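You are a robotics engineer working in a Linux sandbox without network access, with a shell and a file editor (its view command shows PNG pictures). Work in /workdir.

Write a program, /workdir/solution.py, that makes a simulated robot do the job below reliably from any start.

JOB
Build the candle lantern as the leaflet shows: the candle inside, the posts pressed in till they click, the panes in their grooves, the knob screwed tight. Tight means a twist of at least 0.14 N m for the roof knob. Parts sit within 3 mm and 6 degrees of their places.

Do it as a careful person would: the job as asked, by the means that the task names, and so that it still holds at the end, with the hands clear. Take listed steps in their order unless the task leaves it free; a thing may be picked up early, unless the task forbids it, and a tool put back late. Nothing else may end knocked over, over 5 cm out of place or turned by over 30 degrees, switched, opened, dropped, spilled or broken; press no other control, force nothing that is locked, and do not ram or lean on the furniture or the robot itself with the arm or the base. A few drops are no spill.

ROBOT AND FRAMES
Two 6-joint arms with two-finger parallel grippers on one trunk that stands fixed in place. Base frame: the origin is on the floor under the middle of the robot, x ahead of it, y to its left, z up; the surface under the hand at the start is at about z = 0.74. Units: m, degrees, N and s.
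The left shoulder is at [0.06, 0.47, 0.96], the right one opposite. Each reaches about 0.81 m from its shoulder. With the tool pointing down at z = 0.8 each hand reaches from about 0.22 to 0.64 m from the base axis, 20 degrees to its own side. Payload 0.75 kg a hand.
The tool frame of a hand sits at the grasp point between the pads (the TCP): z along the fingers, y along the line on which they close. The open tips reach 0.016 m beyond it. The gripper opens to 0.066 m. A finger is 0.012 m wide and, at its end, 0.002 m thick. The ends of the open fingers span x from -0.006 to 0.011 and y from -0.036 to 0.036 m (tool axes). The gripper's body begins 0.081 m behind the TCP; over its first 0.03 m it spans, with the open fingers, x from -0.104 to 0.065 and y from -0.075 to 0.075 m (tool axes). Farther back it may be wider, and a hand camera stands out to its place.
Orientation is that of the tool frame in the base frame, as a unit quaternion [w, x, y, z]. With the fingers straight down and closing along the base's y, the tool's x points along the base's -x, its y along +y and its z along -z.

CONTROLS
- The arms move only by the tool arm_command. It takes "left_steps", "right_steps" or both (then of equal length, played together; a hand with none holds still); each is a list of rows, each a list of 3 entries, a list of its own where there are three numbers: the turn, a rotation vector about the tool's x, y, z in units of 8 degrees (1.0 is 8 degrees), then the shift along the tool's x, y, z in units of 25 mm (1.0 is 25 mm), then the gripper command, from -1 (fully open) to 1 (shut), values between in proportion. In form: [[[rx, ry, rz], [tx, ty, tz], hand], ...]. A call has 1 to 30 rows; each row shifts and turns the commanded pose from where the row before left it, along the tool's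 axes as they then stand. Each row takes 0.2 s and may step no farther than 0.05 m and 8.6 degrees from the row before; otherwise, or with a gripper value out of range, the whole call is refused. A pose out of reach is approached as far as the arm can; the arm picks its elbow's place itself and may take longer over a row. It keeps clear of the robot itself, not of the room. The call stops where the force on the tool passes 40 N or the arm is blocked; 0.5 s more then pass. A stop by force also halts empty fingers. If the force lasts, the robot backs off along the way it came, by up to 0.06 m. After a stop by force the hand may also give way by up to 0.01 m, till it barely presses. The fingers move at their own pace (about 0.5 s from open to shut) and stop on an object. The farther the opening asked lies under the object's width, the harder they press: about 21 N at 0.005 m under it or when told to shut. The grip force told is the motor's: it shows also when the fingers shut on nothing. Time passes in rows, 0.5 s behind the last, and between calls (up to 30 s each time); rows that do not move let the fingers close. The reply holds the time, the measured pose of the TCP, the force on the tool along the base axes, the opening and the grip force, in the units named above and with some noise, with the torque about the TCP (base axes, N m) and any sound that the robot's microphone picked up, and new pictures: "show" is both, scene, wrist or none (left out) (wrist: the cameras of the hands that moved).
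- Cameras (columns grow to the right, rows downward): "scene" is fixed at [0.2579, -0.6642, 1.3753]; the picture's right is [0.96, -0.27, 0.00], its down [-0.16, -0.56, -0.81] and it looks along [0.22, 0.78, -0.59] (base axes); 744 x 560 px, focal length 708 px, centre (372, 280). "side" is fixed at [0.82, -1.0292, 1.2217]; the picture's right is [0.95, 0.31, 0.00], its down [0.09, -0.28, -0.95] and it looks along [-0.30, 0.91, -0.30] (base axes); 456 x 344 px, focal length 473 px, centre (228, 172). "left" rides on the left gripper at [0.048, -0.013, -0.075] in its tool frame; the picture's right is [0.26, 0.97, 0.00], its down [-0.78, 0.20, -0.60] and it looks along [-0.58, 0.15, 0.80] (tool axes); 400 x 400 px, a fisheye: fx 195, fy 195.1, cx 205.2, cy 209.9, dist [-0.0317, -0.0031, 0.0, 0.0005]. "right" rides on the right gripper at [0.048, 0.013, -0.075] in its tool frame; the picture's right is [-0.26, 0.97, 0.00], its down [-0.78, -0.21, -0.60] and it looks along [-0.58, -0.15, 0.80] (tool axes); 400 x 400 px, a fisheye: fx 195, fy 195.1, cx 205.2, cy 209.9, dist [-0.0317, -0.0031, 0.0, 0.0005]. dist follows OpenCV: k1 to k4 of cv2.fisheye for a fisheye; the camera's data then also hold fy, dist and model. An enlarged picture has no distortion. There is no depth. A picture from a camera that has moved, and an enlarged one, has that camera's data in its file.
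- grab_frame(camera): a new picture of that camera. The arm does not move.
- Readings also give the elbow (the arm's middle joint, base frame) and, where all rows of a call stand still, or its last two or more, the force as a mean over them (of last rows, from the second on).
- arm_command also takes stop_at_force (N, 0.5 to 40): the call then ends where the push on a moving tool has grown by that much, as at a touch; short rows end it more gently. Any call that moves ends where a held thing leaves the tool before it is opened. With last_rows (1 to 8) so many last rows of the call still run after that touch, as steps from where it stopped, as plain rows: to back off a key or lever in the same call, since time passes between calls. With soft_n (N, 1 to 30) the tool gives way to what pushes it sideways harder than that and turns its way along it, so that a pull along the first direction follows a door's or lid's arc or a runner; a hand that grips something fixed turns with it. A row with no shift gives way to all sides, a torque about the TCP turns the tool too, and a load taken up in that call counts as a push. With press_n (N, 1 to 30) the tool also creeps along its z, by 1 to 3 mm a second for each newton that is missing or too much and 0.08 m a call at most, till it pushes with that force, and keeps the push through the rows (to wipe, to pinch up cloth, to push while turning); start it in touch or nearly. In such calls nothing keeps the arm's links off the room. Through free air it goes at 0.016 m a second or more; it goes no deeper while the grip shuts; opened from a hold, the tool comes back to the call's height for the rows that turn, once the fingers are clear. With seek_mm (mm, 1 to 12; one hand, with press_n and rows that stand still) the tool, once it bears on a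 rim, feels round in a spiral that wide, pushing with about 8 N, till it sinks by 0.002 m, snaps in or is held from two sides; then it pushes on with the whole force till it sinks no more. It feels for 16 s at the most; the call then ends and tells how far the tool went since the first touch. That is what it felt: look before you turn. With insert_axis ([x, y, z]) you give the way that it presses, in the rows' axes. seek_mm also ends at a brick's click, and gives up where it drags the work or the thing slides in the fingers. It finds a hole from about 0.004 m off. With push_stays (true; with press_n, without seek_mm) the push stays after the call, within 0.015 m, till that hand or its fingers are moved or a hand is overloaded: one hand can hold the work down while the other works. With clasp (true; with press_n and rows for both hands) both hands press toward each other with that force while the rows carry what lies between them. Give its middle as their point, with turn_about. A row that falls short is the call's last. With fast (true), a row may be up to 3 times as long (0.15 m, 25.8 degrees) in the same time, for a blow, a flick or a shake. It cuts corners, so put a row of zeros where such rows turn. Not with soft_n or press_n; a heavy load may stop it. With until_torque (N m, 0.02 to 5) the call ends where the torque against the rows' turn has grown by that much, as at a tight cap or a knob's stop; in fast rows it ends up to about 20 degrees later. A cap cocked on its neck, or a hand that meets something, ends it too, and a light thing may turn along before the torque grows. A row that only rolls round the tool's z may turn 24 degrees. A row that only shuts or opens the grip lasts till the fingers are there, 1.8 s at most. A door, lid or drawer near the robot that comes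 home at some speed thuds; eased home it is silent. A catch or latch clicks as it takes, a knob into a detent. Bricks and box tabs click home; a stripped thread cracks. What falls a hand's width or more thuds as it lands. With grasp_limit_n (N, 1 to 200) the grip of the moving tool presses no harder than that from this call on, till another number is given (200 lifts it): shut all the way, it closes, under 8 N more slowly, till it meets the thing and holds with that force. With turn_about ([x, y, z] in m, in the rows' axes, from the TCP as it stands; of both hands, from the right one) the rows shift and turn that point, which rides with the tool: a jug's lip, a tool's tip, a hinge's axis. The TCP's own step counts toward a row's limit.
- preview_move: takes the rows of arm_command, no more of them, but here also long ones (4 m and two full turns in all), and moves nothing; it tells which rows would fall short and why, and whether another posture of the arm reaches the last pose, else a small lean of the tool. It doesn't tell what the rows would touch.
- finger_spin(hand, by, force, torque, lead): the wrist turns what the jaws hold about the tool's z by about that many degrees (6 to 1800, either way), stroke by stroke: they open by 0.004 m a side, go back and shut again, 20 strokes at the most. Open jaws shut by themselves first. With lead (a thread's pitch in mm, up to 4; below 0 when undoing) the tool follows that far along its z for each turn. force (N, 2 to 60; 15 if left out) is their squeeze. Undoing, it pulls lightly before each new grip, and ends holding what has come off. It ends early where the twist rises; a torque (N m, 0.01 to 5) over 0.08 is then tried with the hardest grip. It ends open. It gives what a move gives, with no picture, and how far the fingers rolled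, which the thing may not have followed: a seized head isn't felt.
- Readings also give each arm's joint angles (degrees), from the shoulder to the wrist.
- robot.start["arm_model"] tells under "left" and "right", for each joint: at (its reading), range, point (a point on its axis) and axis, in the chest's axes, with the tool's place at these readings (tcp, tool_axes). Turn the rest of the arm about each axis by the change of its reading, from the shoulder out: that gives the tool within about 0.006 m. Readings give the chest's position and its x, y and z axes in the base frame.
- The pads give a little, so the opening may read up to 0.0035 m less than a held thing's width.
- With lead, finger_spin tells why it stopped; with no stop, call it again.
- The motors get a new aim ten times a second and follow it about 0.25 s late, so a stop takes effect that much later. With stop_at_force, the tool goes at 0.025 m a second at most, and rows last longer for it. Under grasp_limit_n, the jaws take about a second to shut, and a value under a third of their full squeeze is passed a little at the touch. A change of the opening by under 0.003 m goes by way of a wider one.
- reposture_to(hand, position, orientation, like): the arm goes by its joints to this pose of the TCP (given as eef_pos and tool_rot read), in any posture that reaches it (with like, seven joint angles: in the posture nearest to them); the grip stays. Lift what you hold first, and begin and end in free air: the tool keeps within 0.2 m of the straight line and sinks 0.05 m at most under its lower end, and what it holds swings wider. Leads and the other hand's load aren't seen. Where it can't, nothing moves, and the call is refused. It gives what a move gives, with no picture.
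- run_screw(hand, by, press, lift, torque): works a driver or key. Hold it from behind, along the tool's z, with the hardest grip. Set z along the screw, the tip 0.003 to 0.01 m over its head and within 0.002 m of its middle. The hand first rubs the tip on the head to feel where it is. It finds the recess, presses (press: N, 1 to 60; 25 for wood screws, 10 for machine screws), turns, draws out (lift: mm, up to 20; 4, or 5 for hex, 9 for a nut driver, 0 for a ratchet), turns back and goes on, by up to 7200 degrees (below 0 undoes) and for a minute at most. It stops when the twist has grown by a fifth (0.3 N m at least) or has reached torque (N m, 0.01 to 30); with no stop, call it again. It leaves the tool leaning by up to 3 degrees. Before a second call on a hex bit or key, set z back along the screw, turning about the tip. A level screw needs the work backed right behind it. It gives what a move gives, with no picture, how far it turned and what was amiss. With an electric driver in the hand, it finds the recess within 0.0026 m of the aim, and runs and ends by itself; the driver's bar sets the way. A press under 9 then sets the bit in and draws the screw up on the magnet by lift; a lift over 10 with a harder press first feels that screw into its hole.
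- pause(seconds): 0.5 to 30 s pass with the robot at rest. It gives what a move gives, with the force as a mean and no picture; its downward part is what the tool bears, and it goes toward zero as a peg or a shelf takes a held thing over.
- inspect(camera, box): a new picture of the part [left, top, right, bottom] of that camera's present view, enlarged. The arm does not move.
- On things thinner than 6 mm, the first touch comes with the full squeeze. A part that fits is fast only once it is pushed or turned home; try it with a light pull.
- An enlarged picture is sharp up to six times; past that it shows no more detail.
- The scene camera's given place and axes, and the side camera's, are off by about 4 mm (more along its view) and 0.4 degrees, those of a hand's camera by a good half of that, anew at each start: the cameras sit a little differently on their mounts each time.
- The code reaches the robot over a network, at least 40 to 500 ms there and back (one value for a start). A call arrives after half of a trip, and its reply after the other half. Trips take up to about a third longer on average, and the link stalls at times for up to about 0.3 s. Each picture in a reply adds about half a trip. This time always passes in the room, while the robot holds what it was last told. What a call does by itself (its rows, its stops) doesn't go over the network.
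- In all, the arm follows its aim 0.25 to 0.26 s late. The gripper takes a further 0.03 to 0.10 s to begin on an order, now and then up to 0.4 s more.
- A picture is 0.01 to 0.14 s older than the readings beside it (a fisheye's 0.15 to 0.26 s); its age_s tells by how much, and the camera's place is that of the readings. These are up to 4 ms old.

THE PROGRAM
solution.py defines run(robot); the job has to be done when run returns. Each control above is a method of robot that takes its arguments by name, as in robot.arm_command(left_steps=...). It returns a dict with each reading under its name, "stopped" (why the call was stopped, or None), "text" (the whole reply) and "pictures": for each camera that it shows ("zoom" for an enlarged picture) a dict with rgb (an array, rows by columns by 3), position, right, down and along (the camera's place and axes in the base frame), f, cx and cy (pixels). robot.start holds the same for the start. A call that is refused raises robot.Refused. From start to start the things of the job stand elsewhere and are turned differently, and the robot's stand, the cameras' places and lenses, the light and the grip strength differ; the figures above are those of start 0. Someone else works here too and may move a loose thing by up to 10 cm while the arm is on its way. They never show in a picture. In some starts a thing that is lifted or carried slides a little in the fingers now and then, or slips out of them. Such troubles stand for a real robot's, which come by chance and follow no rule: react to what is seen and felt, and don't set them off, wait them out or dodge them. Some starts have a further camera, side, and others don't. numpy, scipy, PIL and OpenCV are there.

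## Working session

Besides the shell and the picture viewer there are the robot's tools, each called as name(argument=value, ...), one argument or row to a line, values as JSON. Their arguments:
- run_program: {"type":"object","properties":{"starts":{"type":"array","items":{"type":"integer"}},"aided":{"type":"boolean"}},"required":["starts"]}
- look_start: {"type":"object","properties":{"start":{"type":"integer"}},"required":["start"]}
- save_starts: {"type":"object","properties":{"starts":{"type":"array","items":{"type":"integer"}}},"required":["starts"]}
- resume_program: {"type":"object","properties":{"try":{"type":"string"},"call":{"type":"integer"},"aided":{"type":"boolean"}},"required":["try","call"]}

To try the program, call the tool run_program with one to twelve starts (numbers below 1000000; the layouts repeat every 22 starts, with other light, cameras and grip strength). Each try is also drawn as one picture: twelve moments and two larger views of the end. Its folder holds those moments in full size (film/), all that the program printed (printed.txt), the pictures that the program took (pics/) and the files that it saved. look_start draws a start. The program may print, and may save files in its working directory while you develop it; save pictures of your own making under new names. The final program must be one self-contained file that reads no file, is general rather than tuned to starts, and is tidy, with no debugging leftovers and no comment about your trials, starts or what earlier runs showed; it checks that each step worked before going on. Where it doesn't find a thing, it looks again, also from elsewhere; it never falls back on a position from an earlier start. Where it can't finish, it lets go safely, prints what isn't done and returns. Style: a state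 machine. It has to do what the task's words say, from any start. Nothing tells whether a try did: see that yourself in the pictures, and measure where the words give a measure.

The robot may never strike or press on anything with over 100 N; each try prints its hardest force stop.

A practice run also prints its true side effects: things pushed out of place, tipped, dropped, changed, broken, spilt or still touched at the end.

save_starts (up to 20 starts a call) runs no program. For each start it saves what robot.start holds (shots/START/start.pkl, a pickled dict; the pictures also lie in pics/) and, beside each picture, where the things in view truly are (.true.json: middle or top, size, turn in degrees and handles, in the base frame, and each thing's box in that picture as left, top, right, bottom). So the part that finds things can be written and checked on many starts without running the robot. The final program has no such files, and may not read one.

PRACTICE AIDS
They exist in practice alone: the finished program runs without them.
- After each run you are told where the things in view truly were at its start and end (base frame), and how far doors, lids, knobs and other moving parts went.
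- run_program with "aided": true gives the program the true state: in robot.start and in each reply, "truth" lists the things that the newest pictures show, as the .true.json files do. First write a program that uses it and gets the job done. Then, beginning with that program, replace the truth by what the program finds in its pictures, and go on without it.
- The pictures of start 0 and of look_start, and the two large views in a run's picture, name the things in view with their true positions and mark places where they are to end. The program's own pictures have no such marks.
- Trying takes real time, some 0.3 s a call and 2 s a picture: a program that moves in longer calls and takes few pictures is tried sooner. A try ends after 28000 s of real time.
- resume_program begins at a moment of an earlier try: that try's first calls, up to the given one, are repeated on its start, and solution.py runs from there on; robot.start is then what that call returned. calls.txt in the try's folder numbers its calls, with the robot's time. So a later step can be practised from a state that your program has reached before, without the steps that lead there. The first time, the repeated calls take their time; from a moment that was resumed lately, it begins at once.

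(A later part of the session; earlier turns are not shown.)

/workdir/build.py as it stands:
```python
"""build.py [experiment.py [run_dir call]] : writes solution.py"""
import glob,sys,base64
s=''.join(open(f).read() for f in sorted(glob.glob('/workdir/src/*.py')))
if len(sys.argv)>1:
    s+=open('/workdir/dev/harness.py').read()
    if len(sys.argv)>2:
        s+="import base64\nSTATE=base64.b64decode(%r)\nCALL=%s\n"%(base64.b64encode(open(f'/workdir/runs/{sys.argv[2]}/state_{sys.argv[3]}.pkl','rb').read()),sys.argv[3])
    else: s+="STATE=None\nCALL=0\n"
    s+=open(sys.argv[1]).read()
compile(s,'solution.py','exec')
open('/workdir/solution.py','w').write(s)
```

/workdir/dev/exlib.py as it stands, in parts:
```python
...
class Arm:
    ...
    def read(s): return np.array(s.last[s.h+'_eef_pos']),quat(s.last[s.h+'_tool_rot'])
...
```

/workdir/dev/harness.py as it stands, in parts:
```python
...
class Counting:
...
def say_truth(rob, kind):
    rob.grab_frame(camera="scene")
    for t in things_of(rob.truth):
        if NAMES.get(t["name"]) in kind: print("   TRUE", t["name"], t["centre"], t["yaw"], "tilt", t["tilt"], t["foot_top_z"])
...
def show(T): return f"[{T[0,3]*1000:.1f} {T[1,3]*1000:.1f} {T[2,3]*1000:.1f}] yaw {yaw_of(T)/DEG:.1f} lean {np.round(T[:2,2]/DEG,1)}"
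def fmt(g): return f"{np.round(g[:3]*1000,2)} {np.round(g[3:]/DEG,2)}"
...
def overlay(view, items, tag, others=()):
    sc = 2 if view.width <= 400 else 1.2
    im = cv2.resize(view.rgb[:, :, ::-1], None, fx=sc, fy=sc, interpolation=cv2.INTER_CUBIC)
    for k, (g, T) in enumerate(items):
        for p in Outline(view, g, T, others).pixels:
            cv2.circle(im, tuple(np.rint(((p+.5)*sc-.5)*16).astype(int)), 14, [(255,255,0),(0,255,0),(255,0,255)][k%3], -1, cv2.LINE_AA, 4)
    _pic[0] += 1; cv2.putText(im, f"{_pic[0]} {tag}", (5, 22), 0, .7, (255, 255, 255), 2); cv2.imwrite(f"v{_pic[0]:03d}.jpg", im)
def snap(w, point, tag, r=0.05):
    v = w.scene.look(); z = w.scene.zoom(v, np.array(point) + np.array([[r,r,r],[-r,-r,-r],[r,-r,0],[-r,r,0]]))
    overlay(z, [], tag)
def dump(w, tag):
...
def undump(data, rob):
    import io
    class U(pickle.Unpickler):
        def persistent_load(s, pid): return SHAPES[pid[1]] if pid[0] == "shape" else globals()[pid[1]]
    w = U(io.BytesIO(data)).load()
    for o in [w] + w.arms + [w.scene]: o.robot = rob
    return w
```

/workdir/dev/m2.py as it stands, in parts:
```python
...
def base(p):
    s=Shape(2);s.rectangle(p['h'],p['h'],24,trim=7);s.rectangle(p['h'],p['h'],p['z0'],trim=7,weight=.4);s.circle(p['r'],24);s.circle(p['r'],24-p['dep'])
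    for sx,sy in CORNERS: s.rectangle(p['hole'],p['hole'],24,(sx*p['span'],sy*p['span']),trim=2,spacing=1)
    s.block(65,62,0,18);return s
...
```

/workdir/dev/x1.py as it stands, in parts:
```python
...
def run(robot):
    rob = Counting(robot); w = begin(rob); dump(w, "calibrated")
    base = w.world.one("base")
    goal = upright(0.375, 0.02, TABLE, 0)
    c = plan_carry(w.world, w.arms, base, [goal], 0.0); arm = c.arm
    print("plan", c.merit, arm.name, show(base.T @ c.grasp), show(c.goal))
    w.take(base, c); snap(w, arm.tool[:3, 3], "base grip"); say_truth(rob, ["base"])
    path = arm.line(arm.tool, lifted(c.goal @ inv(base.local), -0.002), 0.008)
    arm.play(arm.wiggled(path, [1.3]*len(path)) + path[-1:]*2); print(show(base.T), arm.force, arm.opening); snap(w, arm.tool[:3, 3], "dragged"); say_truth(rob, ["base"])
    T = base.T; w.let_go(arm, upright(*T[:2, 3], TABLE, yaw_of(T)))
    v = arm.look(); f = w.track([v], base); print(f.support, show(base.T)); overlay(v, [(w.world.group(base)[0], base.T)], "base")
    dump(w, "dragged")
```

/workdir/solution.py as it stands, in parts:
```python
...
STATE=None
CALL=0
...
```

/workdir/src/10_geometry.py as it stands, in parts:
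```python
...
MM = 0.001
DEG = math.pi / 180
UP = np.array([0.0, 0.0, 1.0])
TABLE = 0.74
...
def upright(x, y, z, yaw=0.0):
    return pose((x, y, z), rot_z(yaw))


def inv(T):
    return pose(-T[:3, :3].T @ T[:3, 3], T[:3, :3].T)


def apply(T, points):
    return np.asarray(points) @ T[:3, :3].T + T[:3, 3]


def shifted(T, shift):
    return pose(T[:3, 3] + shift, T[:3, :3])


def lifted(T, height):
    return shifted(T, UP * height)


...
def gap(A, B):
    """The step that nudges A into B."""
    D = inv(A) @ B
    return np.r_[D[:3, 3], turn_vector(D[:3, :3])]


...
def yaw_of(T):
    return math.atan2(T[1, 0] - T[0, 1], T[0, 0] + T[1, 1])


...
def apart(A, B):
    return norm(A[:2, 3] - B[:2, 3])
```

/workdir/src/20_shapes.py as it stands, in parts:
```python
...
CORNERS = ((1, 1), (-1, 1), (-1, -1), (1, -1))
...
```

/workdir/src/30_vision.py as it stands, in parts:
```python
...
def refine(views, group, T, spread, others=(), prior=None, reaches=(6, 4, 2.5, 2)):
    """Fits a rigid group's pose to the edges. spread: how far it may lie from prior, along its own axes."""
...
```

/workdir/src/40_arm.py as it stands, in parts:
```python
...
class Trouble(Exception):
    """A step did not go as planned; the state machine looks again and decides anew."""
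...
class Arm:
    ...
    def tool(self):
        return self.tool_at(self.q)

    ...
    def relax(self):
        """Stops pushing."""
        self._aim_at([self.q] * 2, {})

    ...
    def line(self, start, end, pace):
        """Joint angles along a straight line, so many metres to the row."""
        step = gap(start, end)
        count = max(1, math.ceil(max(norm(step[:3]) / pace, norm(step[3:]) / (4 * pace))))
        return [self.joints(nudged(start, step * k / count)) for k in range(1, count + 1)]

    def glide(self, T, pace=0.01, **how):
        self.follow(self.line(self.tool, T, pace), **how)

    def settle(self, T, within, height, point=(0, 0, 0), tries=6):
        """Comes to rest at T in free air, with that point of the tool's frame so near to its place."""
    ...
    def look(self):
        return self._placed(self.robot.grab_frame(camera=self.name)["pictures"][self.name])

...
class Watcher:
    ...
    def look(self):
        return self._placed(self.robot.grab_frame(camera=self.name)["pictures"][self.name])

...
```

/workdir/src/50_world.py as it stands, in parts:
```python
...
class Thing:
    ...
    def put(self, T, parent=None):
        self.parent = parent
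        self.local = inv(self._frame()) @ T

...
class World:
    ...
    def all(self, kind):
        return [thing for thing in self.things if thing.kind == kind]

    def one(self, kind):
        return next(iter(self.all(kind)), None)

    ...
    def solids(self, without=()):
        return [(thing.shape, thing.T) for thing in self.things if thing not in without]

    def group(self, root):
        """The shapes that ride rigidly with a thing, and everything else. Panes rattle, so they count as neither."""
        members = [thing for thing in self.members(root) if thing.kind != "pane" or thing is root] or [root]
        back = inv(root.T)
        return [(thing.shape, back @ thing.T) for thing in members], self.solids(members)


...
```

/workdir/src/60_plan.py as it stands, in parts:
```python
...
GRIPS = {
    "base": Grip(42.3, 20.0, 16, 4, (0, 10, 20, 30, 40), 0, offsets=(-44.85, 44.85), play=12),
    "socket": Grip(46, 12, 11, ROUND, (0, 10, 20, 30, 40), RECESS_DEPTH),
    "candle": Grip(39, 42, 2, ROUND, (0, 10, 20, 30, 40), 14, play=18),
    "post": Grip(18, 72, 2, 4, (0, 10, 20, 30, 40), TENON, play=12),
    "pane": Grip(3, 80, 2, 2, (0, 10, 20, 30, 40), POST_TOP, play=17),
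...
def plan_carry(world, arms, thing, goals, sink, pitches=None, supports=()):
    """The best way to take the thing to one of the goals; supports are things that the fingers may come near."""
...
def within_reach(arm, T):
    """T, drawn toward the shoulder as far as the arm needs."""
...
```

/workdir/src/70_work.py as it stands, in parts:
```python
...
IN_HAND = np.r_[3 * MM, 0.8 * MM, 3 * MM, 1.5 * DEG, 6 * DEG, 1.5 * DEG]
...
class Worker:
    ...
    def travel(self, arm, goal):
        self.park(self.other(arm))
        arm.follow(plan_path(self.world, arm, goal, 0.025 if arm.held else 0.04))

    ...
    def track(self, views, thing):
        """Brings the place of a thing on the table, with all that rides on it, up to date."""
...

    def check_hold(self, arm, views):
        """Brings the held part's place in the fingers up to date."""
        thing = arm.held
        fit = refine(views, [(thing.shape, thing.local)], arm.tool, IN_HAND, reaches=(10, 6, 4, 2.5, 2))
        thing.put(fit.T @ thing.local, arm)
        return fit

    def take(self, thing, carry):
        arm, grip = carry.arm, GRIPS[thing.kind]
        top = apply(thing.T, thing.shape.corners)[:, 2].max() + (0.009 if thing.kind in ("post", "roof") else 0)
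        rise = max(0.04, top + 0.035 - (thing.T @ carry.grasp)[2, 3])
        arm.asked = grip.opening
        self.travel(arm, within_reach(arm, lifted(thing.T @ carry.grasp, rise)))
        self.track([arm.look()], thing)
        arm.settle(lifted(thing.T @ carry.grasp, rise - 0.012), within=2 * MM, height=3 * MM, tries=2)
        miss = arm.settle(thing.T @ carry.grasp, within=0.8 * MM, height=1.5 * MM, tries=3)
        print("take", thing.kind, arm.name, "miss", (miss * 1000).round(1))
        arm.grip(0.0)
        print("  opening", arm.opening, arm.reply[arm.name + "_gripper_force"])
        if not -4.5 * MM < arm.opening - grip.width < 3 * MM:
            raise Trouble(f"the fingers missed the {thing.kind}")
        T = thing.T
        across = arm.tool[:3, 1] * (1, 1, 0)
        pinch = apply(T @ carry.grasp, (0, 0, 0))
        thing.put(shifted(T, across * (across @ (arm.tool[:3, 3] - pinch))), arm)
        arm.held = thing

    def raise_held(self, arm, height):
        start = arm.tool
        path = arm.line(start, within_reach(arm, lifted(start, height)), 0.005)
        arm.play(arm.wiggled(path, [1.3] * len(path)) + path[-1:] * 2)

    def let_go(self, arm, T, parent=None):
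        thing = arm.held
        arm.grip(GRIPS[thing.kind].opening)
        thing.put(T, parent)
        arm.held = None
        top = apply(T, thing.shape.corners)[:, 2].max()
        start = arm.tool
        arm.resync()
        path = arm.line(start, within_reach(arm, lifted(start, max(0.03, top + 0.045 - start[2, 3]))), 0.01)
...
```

View /workdir/tmp/a.png

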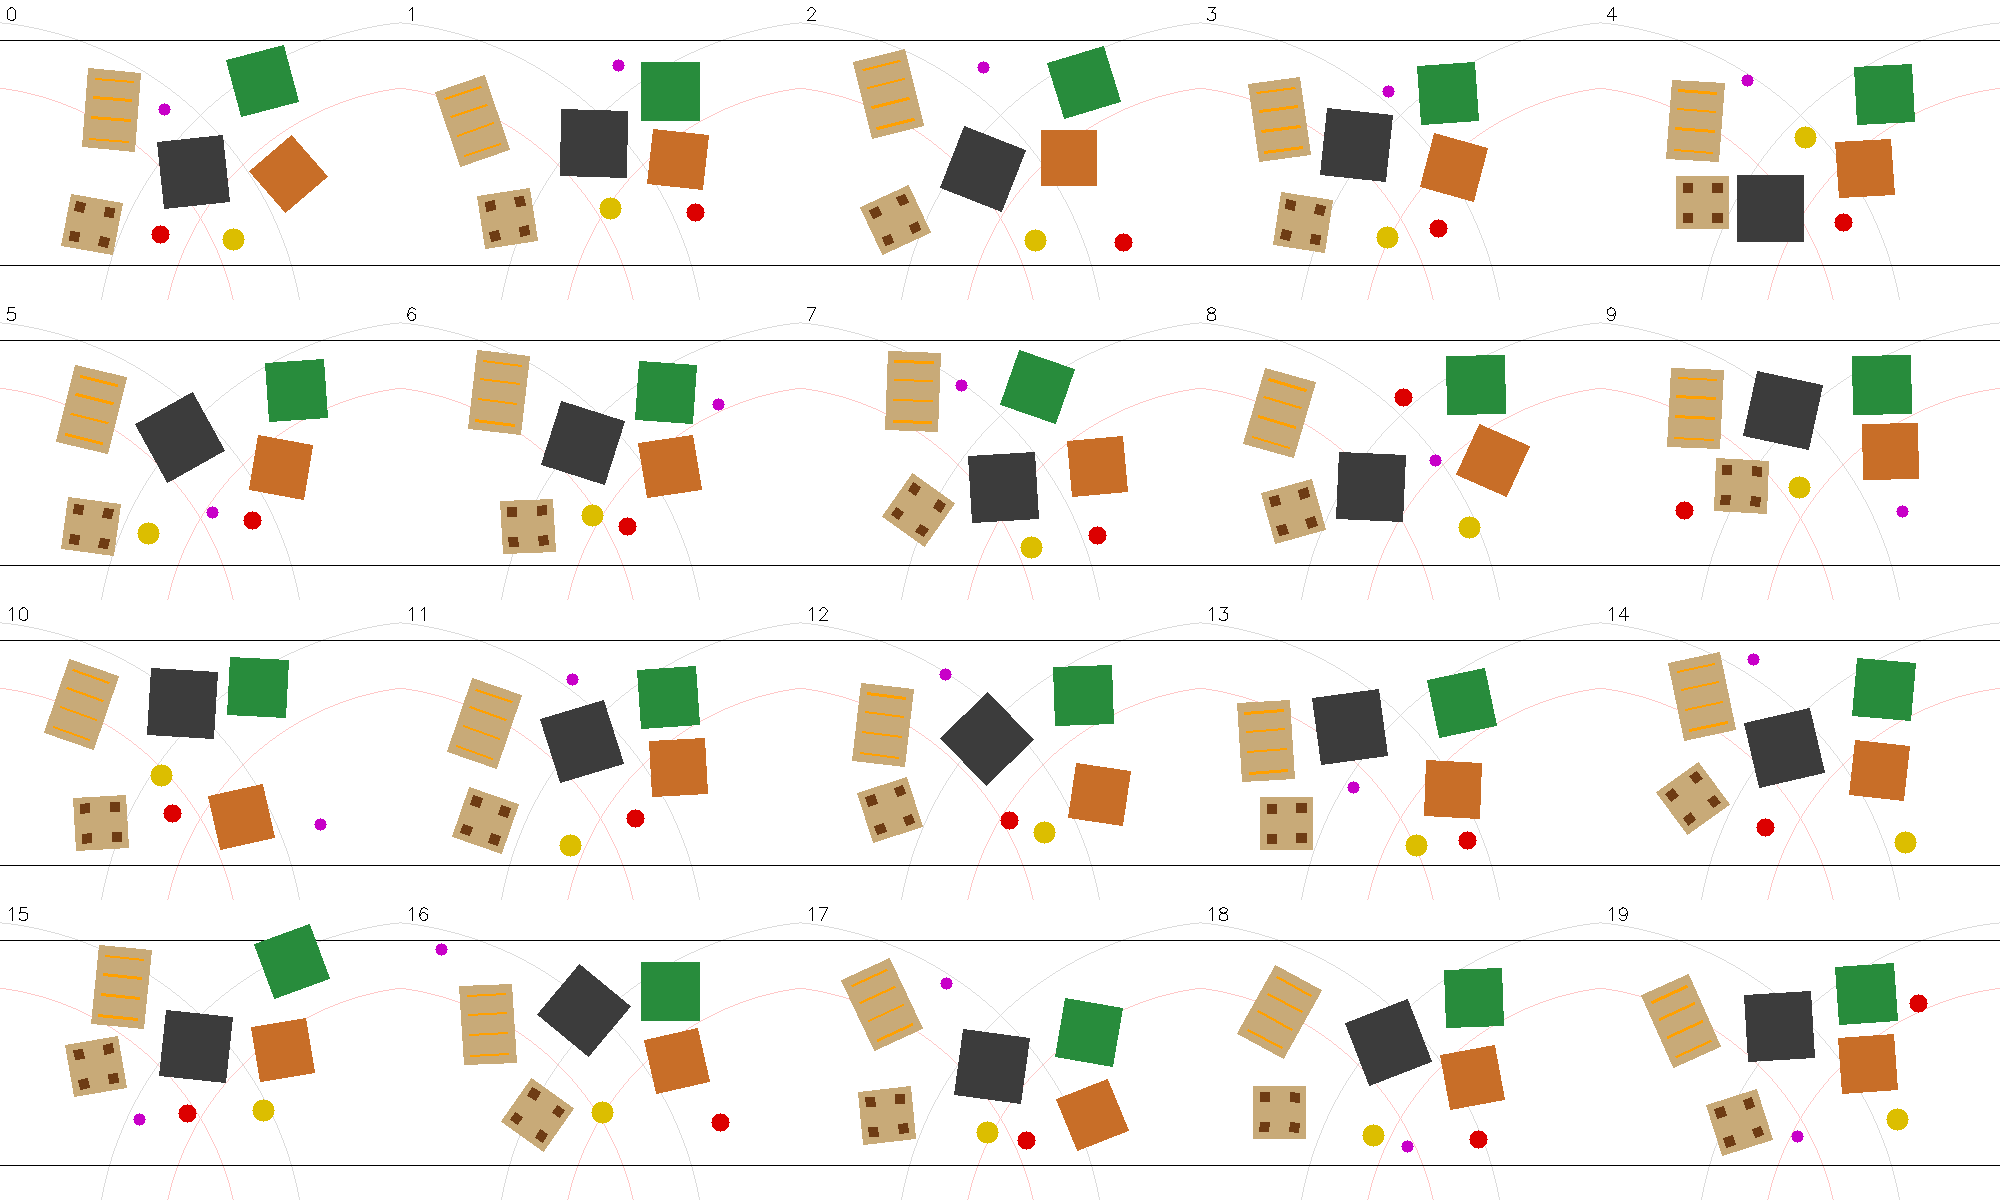

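```bash
cd /workdir && python3 - <<'E'
s=open('src/70_work.py').read()
i=s.index("    def check_hold")
s=s[:i]+'''    def check_hold(self, arm, views):
        """Brings the held part's place in the fingers up to date."""
        thing = arm.held
        fit = refine(views, [(thing.shape, thing.local)], arm.tool, IN_HAND, self.world.solids([thing]),
                     reaches=(10, 6, 4, 2.5, 2))
        thing.put(fit.T @ thing.local, arm)
        return fit

    def take(self, thing, carry):
        arm, grip = carry.arm, GRIPS[thing.kind]
        top = apply(thing.T, thing.shape.corners)[:, 2].max() + (0.009 if thing.kind in ("post", "roof") else 0)
        rise = max(0.04, top + 0.035 - (thing.T @ carry.grasp)[2, 3])
        arm.asked = grip.opening
        self.travel(arm, within_reach(arm, lifted(thing.T @ carry.grasp, rise)))
        self.track([arm.look()], thing)
        arm.settle(lifted(thing.T @ carry.grasp, rise - 0.012), within=2 * MM, height=3 * MM, tries=2)
        miss = arm.settle(thing.T @ carry.grasp, within=0.8 * MM, height=1.5 * MM, tries=3)
        print("take", thing.kind, arm.name, "miss", (miss * 1000).round(1))
        arm.grip(0.0)
        print("  opening", arm.opening, arm.reply[arm.name + "_gripper_force"])
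        if not -4.5 * MM < arm.opening - grip.width < 3 * MM:
            raise Trouble(f"the fingers missed the {thing.kind}")
        T = thing.T
        across = arm.tool[:3, 1] * (1, 1, 0)
        pinch = apply(T @ carry.grasp, (0, 0, 0))
        thing.put(shifted(T, across * (across @ (arm.tool[:3, 3] - pinch))), arm)
        arm.held = thing

    def raise_held(self, arm, height):
        arm.glide(within_reach(arm, lifted(arm.tool, height)), 0.005, free=False)

    def let_go(self, arm, T, parent=None):
        thing = arm.held
        arm.relax()
        arm.grip(GRIPS[thing.kind].opening)
        thing.put(T, parent)
        arm.held = None
        top = apply(T, thing.shape.corners)[:, 2].max()
        arm.glide(within_reach(arm, lifted(arm.tool, max(0.03, top + 0.045 - arm.tool[2, 3]))), 0.01)
'''
open('src/70_work.py','w').write(s)
s=open('dev/x1.py').read()
i=s.index("    path = arm.line(arm.tool")
s=s[:i]+'''    for k in range(3):
        arm.glide(lifted(c.goal @ inv(base.local), 0.0), 0.008, free=False); print(show(base.T), arm.force, arm.opening)
        f = w.check_hold(arm, [arm.look()]); print(f.support, show(base.T)); say_truth(rob, ["base"])
    T = base.T; w.let_go(arm, upright(*T[:2, 3], TABLE, yaw_of(T)))
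    v = arm.look(); f = w.track([v], base); print(f.support, show(base.T)); overlay(v, [(w.world.group(base)[0], base.T)], "base")
    dump(w, "dragged")
'''
s=s.replace("upright(0.375, 0.02, TABLE, 0)","upright(0.385, 0.035, TABLE, -8*DEG)")
open('dev/x1.py','w').write(s)
E
python3 build.py dev/x1.py
```

```text
(no output)
```

run_program(
  starts=[2],
  aided=true,
)

```text
start 2: the program ran to its end; ended at 112 s after 57 calls; force stops 0; side effects: none; picture: runs/017_start2/film.png
truly, at the start (base frame, m): lantern base middle [0.442, 0.034, 0.752], turned 68.0 degrees; candle socket middle [0.299, -0.071, 0.748], turned 113.0 degrees; red pillar candle middle [0.295, -0.246, 0.771], turned -87.0 degrees; amber glass pane middle [0.532, 0.209, 0.796], turned -76.0 degrees; amber glass pane middle [0.574, 0.219, 0.796], turned -76.0 degrees; amber glass pane middle [0.613, 0.228, 0.796], turned -76.0 degrees; amber glass pane middle [0.649, 0.237, 0.796], turned -76.0 degrees; top frame middle [0.464, -0.138, 0.746], turned -1.0 degrees; lantern roof middle [0.615, -0.168, 0.772], turned -163.0 degrees; lantern post middle [0.3, 0.224, 0.809], turned -65.0 degrees; lantern post middle [0.325, 0.17, 0.809], turned -65.0 degrees; lantern post middle [0.355, 0.249, 0.809], turned -65.0 degrees; lantern post middle [0.38, 0.195, 0.809], turned -65.0 degrees; roof knob middle [0.645, 0.033, 0.751], turned -47.0 degrees; post rack middle [0.34, 0.209, 0.75], turned -65.0 degrees; pane rack middle [0.592, 0.223, 0.752], turned -76.0 degrees
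truly, at the end (base frame, m): lantern base middle [0.408, 0.047, 0.752], turned 85.0 degrees; candle socket middle [0.299, -0.071, 0.748], turned 113.0 degrees; red pillar candle middle [0.295, -0.246, 0.771], turned -87.0 degrees; amber glass pane middle [0.532, 0.209, 0.796], turned -76.0 degrees; amber glass pane middle [0.574, 0.219, 0.796], turned -76.0 degrees; amber glass pane middle [0.613, 0.228, 0.796], turned -76.0 degrees; amber glass pane middle [0.649, 0.237, 0.796], turned -76.0 degrees; top frame middle [0.464, -0.138, 0.746], turned -1.0 degrees; lantern roof middle [0.615, -0.168, 0.772], turned -163.0 degrees; lantern post middle [0.3, 0.224, 0.809], turned -65.0 degrees; lantern post middle [0.325, 0.17, 0.809], turned -65.0 degrees; lantern post middle [0.355, 0.249, 0.809], turned -65.0 degrees; lantern post middle [0.38, 0.195, 0.809], turned -65.0 degrees; roof knob middle [0.645, 0.033, 0.751], turned -47.0 degrees; post rack middle [0.34, 0.209, 0.75], turned -65.0 degrees; pane rack middle [0.592, 0.223, 0.752], turned -76.0 degrees
{'base': [0.92, 0.97, 1.0, 1.0, 0.98, 0.93, 0.96, 0.98, 0.99, 0.99, 1.0, 1.0, 1.0, 0.96], 'socket': [0.86, 0.92, 0.91, 0.88, 0.87, 0.92, 0.88, 0.94], 'candle': [0.86, 0.94, 0.88], 'frame': [1.0, 1.0, 0.99, 0.94, 1.0, 0.95, 0.99, 0.97, 0.96, 0.99, 1.0, 0.99, 0.99], 'roof': [0.92, 0.87, 0.88, 0.86, 0.81, 0.93, 0.87, 0.89, 0.93, 0.78, 0.91, 0.84, 0.94, 0.89], 'knob': [0.86, 0.82, 0.83, 0.87, 0.9, 0.87, 0.82, 0.82, 0.93, 0.83, 0.9, 0.89, 0.9, 0.94], 'post rack': [0.88, 0.85, 0.9, 0.78, 0.85, 0.93, 0.96, 0.87, 0.84, 1.0, 0.96], 'pane rack': [0.86, 0.85, 0.89, 0.87, 0.94, 0.87, 0.83, 0.74, 0.85, 0.86, 0.9]}
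left [ 0.   0.1 -0.5  0.7  1.9  1.2  0.1 -0.7  1.2 -0.1  0.2  0.   0.7 -2.1 -2.7  0.1 -0.  -0. ]
right [ 0.6 -0.2 -0.1 -1.6  0.2  2.  -0.   0.7 -0.8 -0.   0.1  0.  -1.6 -1.  -0.5 -0.  -0.1 -0.1]
base [441.1 35.1 740.0] yaw 68.7 lean [0. 0.]
socket [297.7 -71.1 740.0] yaw -26.4 lean [0. 0.]
candle [294.3 -248.2 740.0] yaw -117.7 lean [0. 0.]
frame [463.2 -137.1 740.0] yaw -0.7 lean [0. 0.]
roof [614.6 -166.4 740.0] yaw -162.3 lean [0. 0.]
knob [643.7 34.3 740.0] yaw -39.2 lean [0. 0.]
post rack [337.8 210.2 740.0] yaw -65.2 lean [0. 0.]
pane rack [590.4 225.2 740.0] yaw -76.2 lean [0. 0.]
== state 34 calibrated t=81.0 cpu=5
plan 0.9858150401644404 left [458.3 76.5 776.0] yaw 153.4 lean [0. 0.] [385.0 35.0 740.0] yaw 82.0 lean [0. 0.]
take base left miss [-0.9  0.5 -0.8]
  opening 0.0423 27.7
   TRUE lantern base [0.442, 0.034, 0.752] 68.0 tilt 0 [0.74, 0.764]
[406.1 48.6 740.2] yaw 85.1 lean [-0.8  0.1] [7.7 0.3 0.4] 0.0423
1.0 [405.7 48.9 740.5] yaw 85.5 lean [-0.1 -0.1]
   TRUE lantern base [0.408, 0.047, 0.752] 85.0 tilt 0 [0.74, 0.764]
[406.0 48.9 740.5] yaw 85.5 lean [-0.6 -0. ] [3.9 2.7 0.2] 0.0423
1.0 [405.7 48.8 740.5] yaw 85.5 lean [-0.1 -0.1]
   TRUE lantern base [0.408, 0.047, 0.752] 85.0 tilt 0 [0.74, 0.764]
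[405.7 48.8 740.8] yaw 85.5 lean [-0.5  0.1] [5.6 2.2 0.1] 0.0423
1.0 [405.6 48.9 740.5] yaw 85.5 lean [-0.2 -0.2]
   TRUE lantern base [0.408, 0.047, 0.752] 85.0 tilt 0 [0.74, 0.764]
0.9815950920245399 [405.6 49.2 740.0] yaw 85.5 lean [0. 0.]
== state 57 dragged t=112.1 cpu=5
```

```bash
cd /workdir && cat > dev/x2.py <<'E'
def seat(x, y, z, yaw=0): return upright(x*MM, y*MM, z*MM, yaw*DEG)
def G1(t): return [(t.shape, np.eye(4))]
TIP = {"post": -0.012}
def fetch(w, thing, local, supports, pitches=None, arms=None, pics=False):
    base = w.world.one("base"); grip = GRIPS[thing.kind]
    c = plan_carry(w.world, arms or w.arms, thing, [base.T @ local], grip.sink, pitches, supports); arm = c.arm
    print("plan", thing.kind, round(c.merit, 2), arm.name, show(thing.T @ c.grasp), "->", show(c.goal @ c.grasp))
    local = inv(base.T) @ c.goal
    w.take(thing, c); l0 = thing.local
    w.raise_held(arm, {"post": .03, "pane": .04}.get(thing.kind, .03))
    v = arm.look(); f = w.check_hold(arm, [v]); print("  hold", round(f.support, 2), f.count, fmt(gap(arm.tool, f.T)), "doubt", fmt(f.doubt))
    if pics: overlay(v, [(G1(thing), thing.T)], "held")
    w.travel(arm, lifted(base.T @ local, grip.sink + 0.02) @ inv(thing.local))
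    for k, h in enumerate((0.007, 0.004)):
        v = arm.look(); b0 = base.T; f = w.track([v], base); print("  base", round(f.support, 2), f.count, fmt(gap(b0, base.T)))
        f = w.check_hold(arm, [v]); print("  hold", round(f.support, 2), f.count, fmt(gap(arm.tool, f.T)))
        if k == 1 and pics: overlay(v, [(G1(thing), thing.T), (w.world.group(base)[0], base.T)], "hover")
        miss = arm.settle(lifted(base.T @ local, grip.sink + h) @ inv(thing.local), within=(1.5, 0.5)[k]*MM, height=1.5*MM, point=apply(thing.local, (0, 0, TIP.get(thing.kind, 0)))); print("  settle", (miss*1000).round(2), "part off", fmt(gap(base.T @ local, thing.T)))
    return arm, local
def lower(w, arm, local, h, pace=0.003, push=None):
    base = w.world.one("base"); thing = arm.held
    arm.glide(lifted(base.T @ local, h) @ inv(thing.local), pace, free=False, push=None if push is None else -UP*push)
    print("  lower to %.1f push %s:" % (h*1000, push), fmt(gap(base.T @ local, thing.T)), "F", arm.force, "open", arm.opening)
def verify(w, arm, local):
    base = w.world.one("base"); thing = arm.held
    v = arm.look(); b0 = base.T; f = w.track([v], base); print("  base", round(f.support, 2), f.count, fmt(gap(b0, base.T)))
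    f = w.check_hold(arm, [v]); print("  hold", round(f.support, 2), f.count, fmt(gap(arm.tool, f.T)), "off", fmt(gap(base.T @ local, thing.T)))
E
cp dev/x2.py dev/lib2.py
cat >> dev/x2.py <<'E'
def run(robot):
    rob = Counting(robot); rob.n = CALL; w = undump(STATE, rob); W = w.world; base = W.one("base")
    for kind, z in (("socket", 20), ("candle", 22)):
        t = W.one(kind); arm, local = fetch(w, t, seat(0, 0, z), [base] + W.all("socket"))
        lower(w, arm, local, -0.001); verify(w, arm, local); lower(w, arm, local, 0, push=4); verify(w, arm, local)
        w.let_go(arm, base.T @ local, base); say_truth(rob, [kind, "base"]); dump(w, kind)
    seats = sorted([seat(44*a, 44*b, 24) for a, b in CORNERS], key=lambda s: -apart(base.T @ s, w.arms[0].shoulder))
    for t, s in zip(W.all("post"), seats):
        arm, local = fetch(w, t, s, [])
        lower(w, arm, local, 0); verify(w, arm, local)
        for p in (8, 14, 20): lower(w, arm, local, 0, push=p)
        verify(w, arm, local); w.let_go(arm, base.T @ local, base); dump(w, "post")
    say_truth(rob, ["post", "base"])
E
python3 build.py dev/x2.py 017_start2 57
```

```text
(no output)
```

resume_program(
  try="runs/017_start2",
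  call=57,
  aided=true,
)

```text
start 2: the program ran to its end; ended at 393 s after 155 calls; force stops 0; side effects: none; picture: runs/018_start2/film.png
truly, at the start (base frame, m): lantern base middle [0.442, 0.034, 0.752], turned 68.0 degrees; candle socket middle [0.299, -0.071, 0.748], turned 113.0 degrees; red pillar candle middle [0.295, -0.246, 0.771], turned -87.0 degrees; amber glass pane middle [0.532, 0.209, 0.796], turned -76.0 degrees; amber glass pane middle [0.574, 0.219, 0.796], turned -76.0 degrees; amber glass pane middle [0.613, 0.228, 0.796], turned -76.0 degrees; amber glass pane middle [0.649, 0.237, 0.796], turned -76.0 degrees; top frame middle [0.464, -0.138, 0.746], turned -1.0 degrees; lantern roof middle [0.615, -0.168, 0.772], turned -163.0 degrees; lantern post middle [0.3, 0.224, 0.809], turned -65.0 degrees; lantern post middle [0.325, 0.17, 0.809], turned -65.0 degrees; lantern post middle [0.355, 0.249, 0.809], turned -65.0 degrees; lantern post middle [0.38, 0.195, 0.809], turned -65.0 degrees; roof knob middle [0.645, 0.033, 0.751], turned -47.0 degrees; post rack middle [0.34, 0.209, 0.75], turned -65.0 degrees; pane rack middle [0.592, 0.223, 0.752], turned -76.0 degrees
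truly, at the end (base frame, m): lantern base middle [0.407, 0.049, 0.752], turned 85.0 degrees; candle socket middle [0.407, 0.05, 0.768], turned 119.0 degrees; red pillar candle middle [0.408, 0.051, 0.794], turned -5.0 degrees; amber glass pane middle [0.532, 0.209, 0.796], turned -76.0 degrees; amber glass pane middle [0.574, 0.219, 0.796], turned -76.0 degrees; amber glass pane middle [0.613, 0.228, 0.796], turned -76.0 degrees; amber glass pane middle [0.649, 0.237, 0.796], turned -76.0 degrees; top frame middle [0.464, -0.138, 0.746], turned -1.0 degrees; lantern roof middle [0.615, -0.168, 0.772], turned -163.0 degrees; lantern post middle [0.454, 0.09, 0.814], turned -4.0 degrees; lantern post middle [0.367, 0.097, 0.814], turned -95.0 degrees; lantern post middle [0.359, 0.009, 0.814], turned -95.0 degrees; lantern post middle [0.447, 0.002, 0.814], turned -5.0 degrees; roof knob middle [0.645, 0.033, 0.751], turned -47.0 degrees; post rack middle [0.339, 0.211, 0.75], turned -64.0 degrees; pane rack middle [0.592, 0.223, 0.752], turned -76.0 degrees
6 15.35] [0.09 0.15 0.12]
  lower to 0.0 push None: [ 0.13 -0.02  1.31] [-0.03  0.15  0.1 ] F [ 6.1 -6.5  1.7] open 0.0173
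  base 0.89 509 [-0.01  0.13  0.  ] [0.   0.   0.08]
  hold 0.98 120 [-0.17 -0.27  0.19] [-0.06 -0.04  0.04] off [ 0.55 -0.28  1.13] [ 0.03  0.11 -0.02]
   #184 arm_command: heard: snap
  lower to 0.0 push 8: [0.04 0.91 0.2 ] [-0.07 -0.13  0.43] F [ 3.5 -2.7  0.6] open 0.0173
  lower to 0.0 push 14: [ 0.23  1.14 -0.17] [0.14 0.12 0.43] F [-3.9  5.4 17.2] open 0.0173
  lower to 0.0 push 20: [ 0.03  1.   -0.1 ] [-0.07 -0.12  0.31] F [-2.9  4.3  7.8] open 0.0173
  base 0.88 507 [0.22 0.17 0.  ] [0.  0.  0.4]
  hold 0.95 120 [-0.09 -0.08 -0.12] [ 0.19  0.23 -0.33] off [0.3  0.15 0.02] [-0.27  0.11  0.24]
== state 190 post t=355.5 cpu=2
plan post 0.99 left [323.2 170.8 834.0] yaw 0.0 lean [0. 0.] -> [364.5 97.0 838.0] yaw 0.0 lean [0. 0.]
take post left miss [-0.3 -0.4 -0.2]
  opening 0.017 27.8
  hold 0.97 118 [-0.88  0.7  -1.07] [ 0.65 -0.36  0.25] doubt [0.73 0.26 1.  ] [0.22 0.47 0.97]
  base 0.95 304 [ 0.4  -0.93  0.  ] [0.   0.   0.07]
  hold 0.96 118 [ 0.08  0.45 -0.24] [ 0.12  0.71 -0.82]
  settle [-0.25  0.44 -0.34] part off [ 0.43  0.29 19.34] [-0.    0.04  0.37]
  base 0.93 281 [-0.09  0.06  0.  ] [ 0.    0.   -0.05]
  hold 0.95 117 [-0.28 -0.03 -0.07] [-0.   -0.   -0.52]
  settle [ 0.01 -0.39  0.4 ] part off [-0.38 -0.04 15.6 ] [-0.02  0.03  0.11]
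   #203 arm_command: heard: snap
  lower to 0.0 push None: [0.71 0.1  1.05] [ 0.06 -0.05  0.09] F [ 0.2  0.6 -0.5] open 0.0171
  base 0.94 229 [ 0.03 -0.03  0.  ] [ 0.    0.   -0.01]
  hold 0.95 118 [ 0.23 -0.03 -0.52] [ 0.22  0.45 -0.29] off [-0.05 -0.26  1.56] [-0.16  0.39  0.4 ]
  lower to 0.0 push 8: [-0.06 -0.44  1.49] [ 0.02 -0.26  0.3 ] F [-1.5  1.8 -0.1] open 0.0172
  lower to 0.0 push 14: [-0.43 -0.22  1.14] [-0.16  0.23  0.23] F [-1.8  3.4 20.4] open 0.0172
  lower to 0.0 push 20: [-0.06 -0.25  1.18] [ 0.1  -0.34  0.22] F [ 4.5 -7.6 17.3] open 0.0172
  base 0.91 241 [0.15 0.43 0.  ] [ 0.    0.   -0.19]
  hold 0.95 118 [-0.03 -0.39 -0.42] [-0.24 -0.01 -0.15] off [ 0.25 -0.06  1.59] [ 0.34 -0.35  0.56]
== state 211 post t=392.7 cpu=3
   TRUE lantern base [0.407, 0.049, 0.752] 85.0 tilt 0 [0.74, 0.764]
   TRUE lantern post [0.454, 0.09, 0.814] -4.0 tilt 0 [0.752, 0.875]
   TRUE lantern post [0.367, 0.097, 0.814] -95.0 tilt 0 [0.752, 0.875]
   TRUE lantern post [0.359, 0.009, 0.814] -95.0 tilt 0 [0.752, 0.875]
   TRUE lantern post [0.447, 0.002, 0.814] -5.0 tilt 0 [0.752, 0.875]
```

```bash
cd /workdir && cut -c1-190 runs/018_start2/printed.txt | head -100; ls runs/018_start2
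```

```text
plan socket 0.91 left [297.3 -70.3 763.4] yaw -66.4 lean [ 4.  -9.1] -> [405.0 50.0 783.4] yaw -54.5 lean [ 5.8 -8.1]
take socket left miss [ 0.4 -1.7  2.6]
  opening 0.0443 28.0
  hold 0.79 127 [-0.77  0.48  0.8 ] [-0.01 -0.56 -0.07] doubt [0.26 0.22 0.63] [0.85 0.77 1.48]
  base 0.98 167 [ 0.47 -0.79  0.  ] [0.   0.   0.09]
  hold 0.85 126 [ 0.61  0.42 -0.34] [-0.32 -0.39 -0.03]
  settle [ 1.03 -0.08 -0.16] part off [-1.02 -0.18 11.16] [0.21 0.06 0.12]
  base 0.95 164 [-0.21  0.11  0.  ] [ 0.    0.   -0.04]
  hold 0.85 128 [-0.05 -0.3  -0.6 ] [-0.45  0.06  0.12]
  settle [-0.45 -0.11 -0.62] part off [0.41 0.22 8.62] [ 0.02 -0.05  0.05]
  lower to -1.0 push None: [0.89 0.   1.49] [-0.14 -0.25  0.04] F [ 0.1 -0.7  1.5] open 0.0443
  base 0.99 148 [-0.04  0.13  0.  ] [ 0.    0.   -0.01]
  hold 0.79 106 [ 0.52 -0.31 -0.9 ] [-0.6   1.16  0.14] off [0.14 0.7  2.26] [ 1.07  0.24 -0.01]
  lower to 0.0 push 4: [0.27 0.59 2.67] [-0.09 -0.08 -0.04] F [-0.1 -0.9  3.6] open 0.0443
  base 0.97 147 [-0.12 -0.26  0.  ] [ 0.    0.   -0.01]
  hold 0.8 107 [-0.1   0.05 -0.29] [-0.16  0.16  0.02] off [0.06 0.76 2.96] [ 0.14 -0.06 -0.03]
   TRUE lantern base [0.408, 0.047, 0.752] 85.0 tilt 0 [0.74, 0.764]
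   TRUE candle socket [0.409, 0.047, 0.768] 120.0 tilt 0 [0.76, 0.776]
== state 80 socket t=146.7 cpu=1
plan candle 0.74 right [294.5 -248.4 784.2] yaw -37.7 lean [ 15.5 -12. ] -> [406.6 49.4 806.2] yaw 45.5 lean [13.7 14. ]
take candle right miss [-0.2 -0.  -0.6]
  opening 0.0373 27.7
  hold 0.96 123 [-0.14  0.56 -1.41] [-0.13 -0.54  0.06] doubt [0.26 0.18 0.46] [0.59 0.35 1.41]
  base 0.97 226 [-0.82 -0.02  0.  ] [ 0.    0.   -0.06]
  hold 0.94 124 [-0.17  0.48  0.3 ] [-0.13  0.04  0.07]
  settle [ 1.39 -0.31 -0.66] part off [-1.32 -0.53 21.66] [-0.01  0.2   0.11]
  base 0.98 217 [-0.23 -0.39  0.  ] [0.   0.   0.02]
  hold 0.85 124 [ 1.51  0.59 -1.41] [-0.81  1.27  0.3 ]
  settle [ 0.03  0.89 -1.55] part off [ 0.47 -0.75 19.55] [-0.21 -0.14 -0.29]
  lower to -1.0 push None: [-1.46  0.83  3.4 ] [ 0.09  0.35 -0.09] F [-2.4 -3.5  6.4] open 0.0373
  base 0.87 207 [0.28 0.23 0.  ] [0.   0.   0.02]
  hold 0.97 100 [-0.84 -0.18  0.54] [ 0.56  1.05 -0.24] off [-0.46  0.79  3.24] [-1.05 -0.08 -0.1 ]
  lower to 0.0 push 4: [-0.82  0.8   3.1 ] [ 0.41 -0.1  -0.17] F [0.1 0.2 0.4] open 0.0373
  base 0.97 210 [-0.17  0.04  0.  ] [ 0.    0.   -0.01]
  hold 0.93 101 [ 0.29 -0.27 -0.14] [ 0.14 -0.02 -0.08] off [-0.54  0.6   3.11] [ 0.4  -0.26 -0.13]
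   TRUE lantern base [0.408, 0.047, 0.752] 85.0 tilt 0 [0.74, 0.764]
   TRUE red pillar candle [0.409, 0.049, 0.794] -4.0 tilt 0 [0.763, 0.825]
== state 108 candle t=196.3 cpu=1
plan post 0.72 left [377.3 195.5 834.2] yaw -155.2 lean [-17.8  -8.2] -> [446.8 0.7 838.2] yaw -94.5 lean [ -1.5 -19.5]
take post left miss [ 0.5 -0.6  0.4]
  opening 0.0171 28.4
  hold 0.93 137 [-0.05  0.23 -1.74] [ 0.12 -0.4   0.5 ] doubt [0.87 0.29 0.85] [0.37 0.78 0.84]
  base 0.89 318 [ 0.9  -0.13  0.  ] [ 0.    0.   -0.14]
  hold 0.94 138 [0.24 0.25 0.57] [0.14 0.12 0.33]
  settle [ 0.    0.37 -0.  ] part off [ 0.01 -0.34 19.  ] [-0.11 -0.07 -0.04]
  base 0.9 309 [0.87 0.26 0.  ] [ 0.   0.  -0.1]
  hold 0.96 137 [-0.94  0.25  0.15] [ 0.17  1.13 -0.24]
  settle [ 0.5  -0.42  2.35] part off [-0.54  0.37 13.65] [-0.   -0.05 -0.11]
  lower to 0.0 push None: [ 1.32 -2.08 10.7 ] [-0.48 -0.32  0.34] F [-9.9  9.3  1.9] open 0.0171
  base 0.89 288 [-0.61 -0.24  0.  ] [0.   0.   0.03]
  hold 0.95 137 [-1.1   0.18  0.87] [ 0.74  1.44 -0.21] off [ 0.26 -1.02 10.29] [0.95 0.46 0.24]
  lower to 0.0 push 8: [ 0.33 -2.7   7.73] [-0.56 -0.44  0.09] F [-0.7 -1.1  1.4] open 0.0171
   #138 arm_command: heard: snap
  lower to 0.0 push 14: [-0.07 -1.58 -0.34] [-0.16 -0.04 -0.15] F [-1.9  1.5 14. ] open 0.0171
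  lower to 0.0 push 20: [ 0.22 -0.88 -0.06] [-0.14 -0.3   0.23] F [  9.  -12.2   6.9] open 0.0171
  base 0.86 276 [ 0.72 -0.18  0.  ] [0.   0.   0.11]
  hold 0.97 136 [ 0.74  0.05 -1.06] [ 0.19  0.07 -0.09] off [-0.28 -0.51  0.64] [-0.07 -0.09  0.15]
== state 143 post t=267.2 cpu=1
plan post 0.99 left [352.7 248.9 834.0] yaw 0.0 lean [0. 0.] -> [359.4 8.8 838.0] yaw 0.0 lean [0. 0.]
take post left miss [-0.6 -0.4  0.4]
  opening 0.017 28.1
  hold 0.98 119 [ 0.08  0.9  -1.3 ] [ 0.94 -0.1   0.44] doubt [0.7  0.26 0.98] [0.22 0.46 0.95]
  base 0.92 522 [-0.2  -0.03  0.  ] [0.   0.   0.45]
  hold 0.99 119 [ 0.57  0.33 -0.89] [ 0.15  0.3  -0.23]
  settle [-0.24 -0.95  0.44] part off [-0.91  0.2  18.56] [-0.13  0.27 -0.09]
  base 0.91 526 [-0.22 -0.02  0.  ] [ 0.    0.   -0.01]
  hold 0.98 119 [-0.55  0.02  0.09] [ 0.03  0.07 -0.51]
  settle [-0.49  0.1   0.17] part off [ 0.07  0.49 15.83] [0.01 0.02 0.02]
  lower to 0.0 push None: [ 0.5  -0.22  1.8 ] [ 0.01  0.01 -0.08] F [-4.1  5.5 -1.3] open 0.017
  base 0.89 489 [-0.    0.05  0.  ] [ 0.    0.   -0.01]
  hold 0.94 119 [ 0.11 -0.16 -0.39] [ 0.04  0.32 -0.11] off [-0.   -0.37  2.19] [-0.03  0.33  0.05]
   #161 arm_command: heard: snap
  lower to 0.0 push 8: [-0.88 -1.48  1.25] [-0.19 -0.   -0.37] F [-3.6  4.8 -4. ] open 0.017
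  lower to 0.0 push 14: [-1.05 -1.07  0.9 ] [-0.28  0.4  -0.2 ] F [-0.4  0.9 18.8] open 0.017
  lower to 0.0 push 20: [-0.72 -0.86  0.94] [ 0.06 -0.07 -0.21] F [ 4.9 -8.  14.4] open 0.017
  base 0.89 485 [0.6  0.47 0.  ] [ 0.    0.   -0.47]
  hold 0.94 118 [-0.36 -0.19  0.14] [-0.03  0.23  0.05] off [ 0.32 -0.17  0.81] [0.09 0.16 0.21]
== state 167 post t=312.0 cpu=2
plan post 0.99 left [297.2 224.7 834.0] yaw 0.0 lean [0. 0.] -> [454.8 90.6 838.0] yaw 0.0 lean [0. 0.]
take post left miss [ 0.3 -0.4  0.3]
  opening 0.0173 28.4
  hold 0.99 122 [ 0.21  0.86 -1.31] [ 0.57 -0.43  0.4 ] doubt [0.68 0.25 0.97] [0.21 0.45 0.95]
  base 0.91 578 [-0.18  1.16  0.  ] [ 0.    0.   -0.56]
  hold 0.95 119 [-1.26 -0.34  0.71] [ 0.06  0.78 -0.19]
  settle [1.25 0.37 0.15] part off [-1.15 -0.48 18.85] [-0.01  0.29 -0.01]
  base 0.92 572 [0.03 0.09 0.  ] [0.   0.   0.04]
  hold 0.94 121 [ 0.26  0.32 -0.  ] [ 0.02 -0.03  0.17]
  settle [ 0.35 -0.31  0.65] part off [-0.35  0.26 15.35] [0.09 0.15 0.12]
  lower to 0.0 push None: [ 0.13 -0.02  1.31] [-0.03  0.15  0.1 ] F [ 6.1 -6.5  1.7] open 0.0173
  base 0.89 509 [-0.01  0.13  0.  ] [0.   0.   0.08]
  hold 0.98 120 [-0.17 -0.27  0.19] [-0.06 -0.04  0.04] off [ 0.55 -0.28  1.13] [ 0.03  0.11 -0.02]
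   #184 arm_command: heard: snap
  lower to 0.0 push 8: [0.04 0.91 0.2 ] [-0.07 -0.13  0.43] F [ 3.5 -2.7  0.6] open 0.0173
  lower to 0.0 push 14: [ 0.23  1.14 -0.17] [0.14 0.12 0.43] F [-3.9  5.4 17.2] open 0.0173
  lower to 0.0 push 20: [ 0.03  1.   -0.1 ] [-0.07 -0.12  0.31] F [-2.9  4.3  7.8] open 0.0173
  base 0.88 507 [0.22 0.17 0.  ] [0.  0.  0.4]
  hold 0.95 120 [-0.09 -0.08 -0.12] [ 0.19  0.23 -0.33] off [0.3  0.15 0.02] [-0.27  0.11  0.24]
== state 190 post t=355.5 cpu=2
plan post 0.99 left [323.2 170.8 834.0] yaw 0.0 lean [0. 0.] -> [364.5 97.0 838.0] yaw 0.0 lean [0. 0.]
take post left miss [-0.3 -0.4 -0.2]
calls.txt
film
film.png
pics
printed.txt
solution.py
state_108.pkl
state_143.pkl
state_167.pkl
state_190.pkl
state_211.pkl
state_80.pkl
```

```bash
cd /workdir && cp dev/lib2.py dev/x4.py && cat >> dev/x4.py <<'E'
def run(robot):
    rob = Counting(robot); rob.n = CALL; w = undump(STATE, rob); W = w.world; base = W.one("base")
    seats = sorted([seat(0, 44, 24), seat(0, -44, 24), seat(44, 0, 24, 90), seat(-44, 0, 24, 90)], key=lambda s: -apart(base.T @ s, w.arms[0].shoulder))
    panes = sorted(W.all("pane"), key=lambda t: apart(t.T, w.arms[0].shoulder))
    for t, s in zip(panes[:2], seats):
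        arm, local = fetch(w, t, s, [], pics=True); dump(w, "hover"); snap(w, base.T[:3, 3] + UP*.12, "hover", .06)
        for h in (.095, .05, 0): lower(w, arm, local, h, pace=0.004); verify(w, arm, local)
        w.let_go(arm, base.T @ local, base); dump(w, "pane"); snap(w, base.T[:3, 3] + UP*.07, "in", .08)
    say_truth(rob, ["pane", "base"])
E
python3 build.py dev/x4.py 018_start2 211
```

```text
(no output)
```

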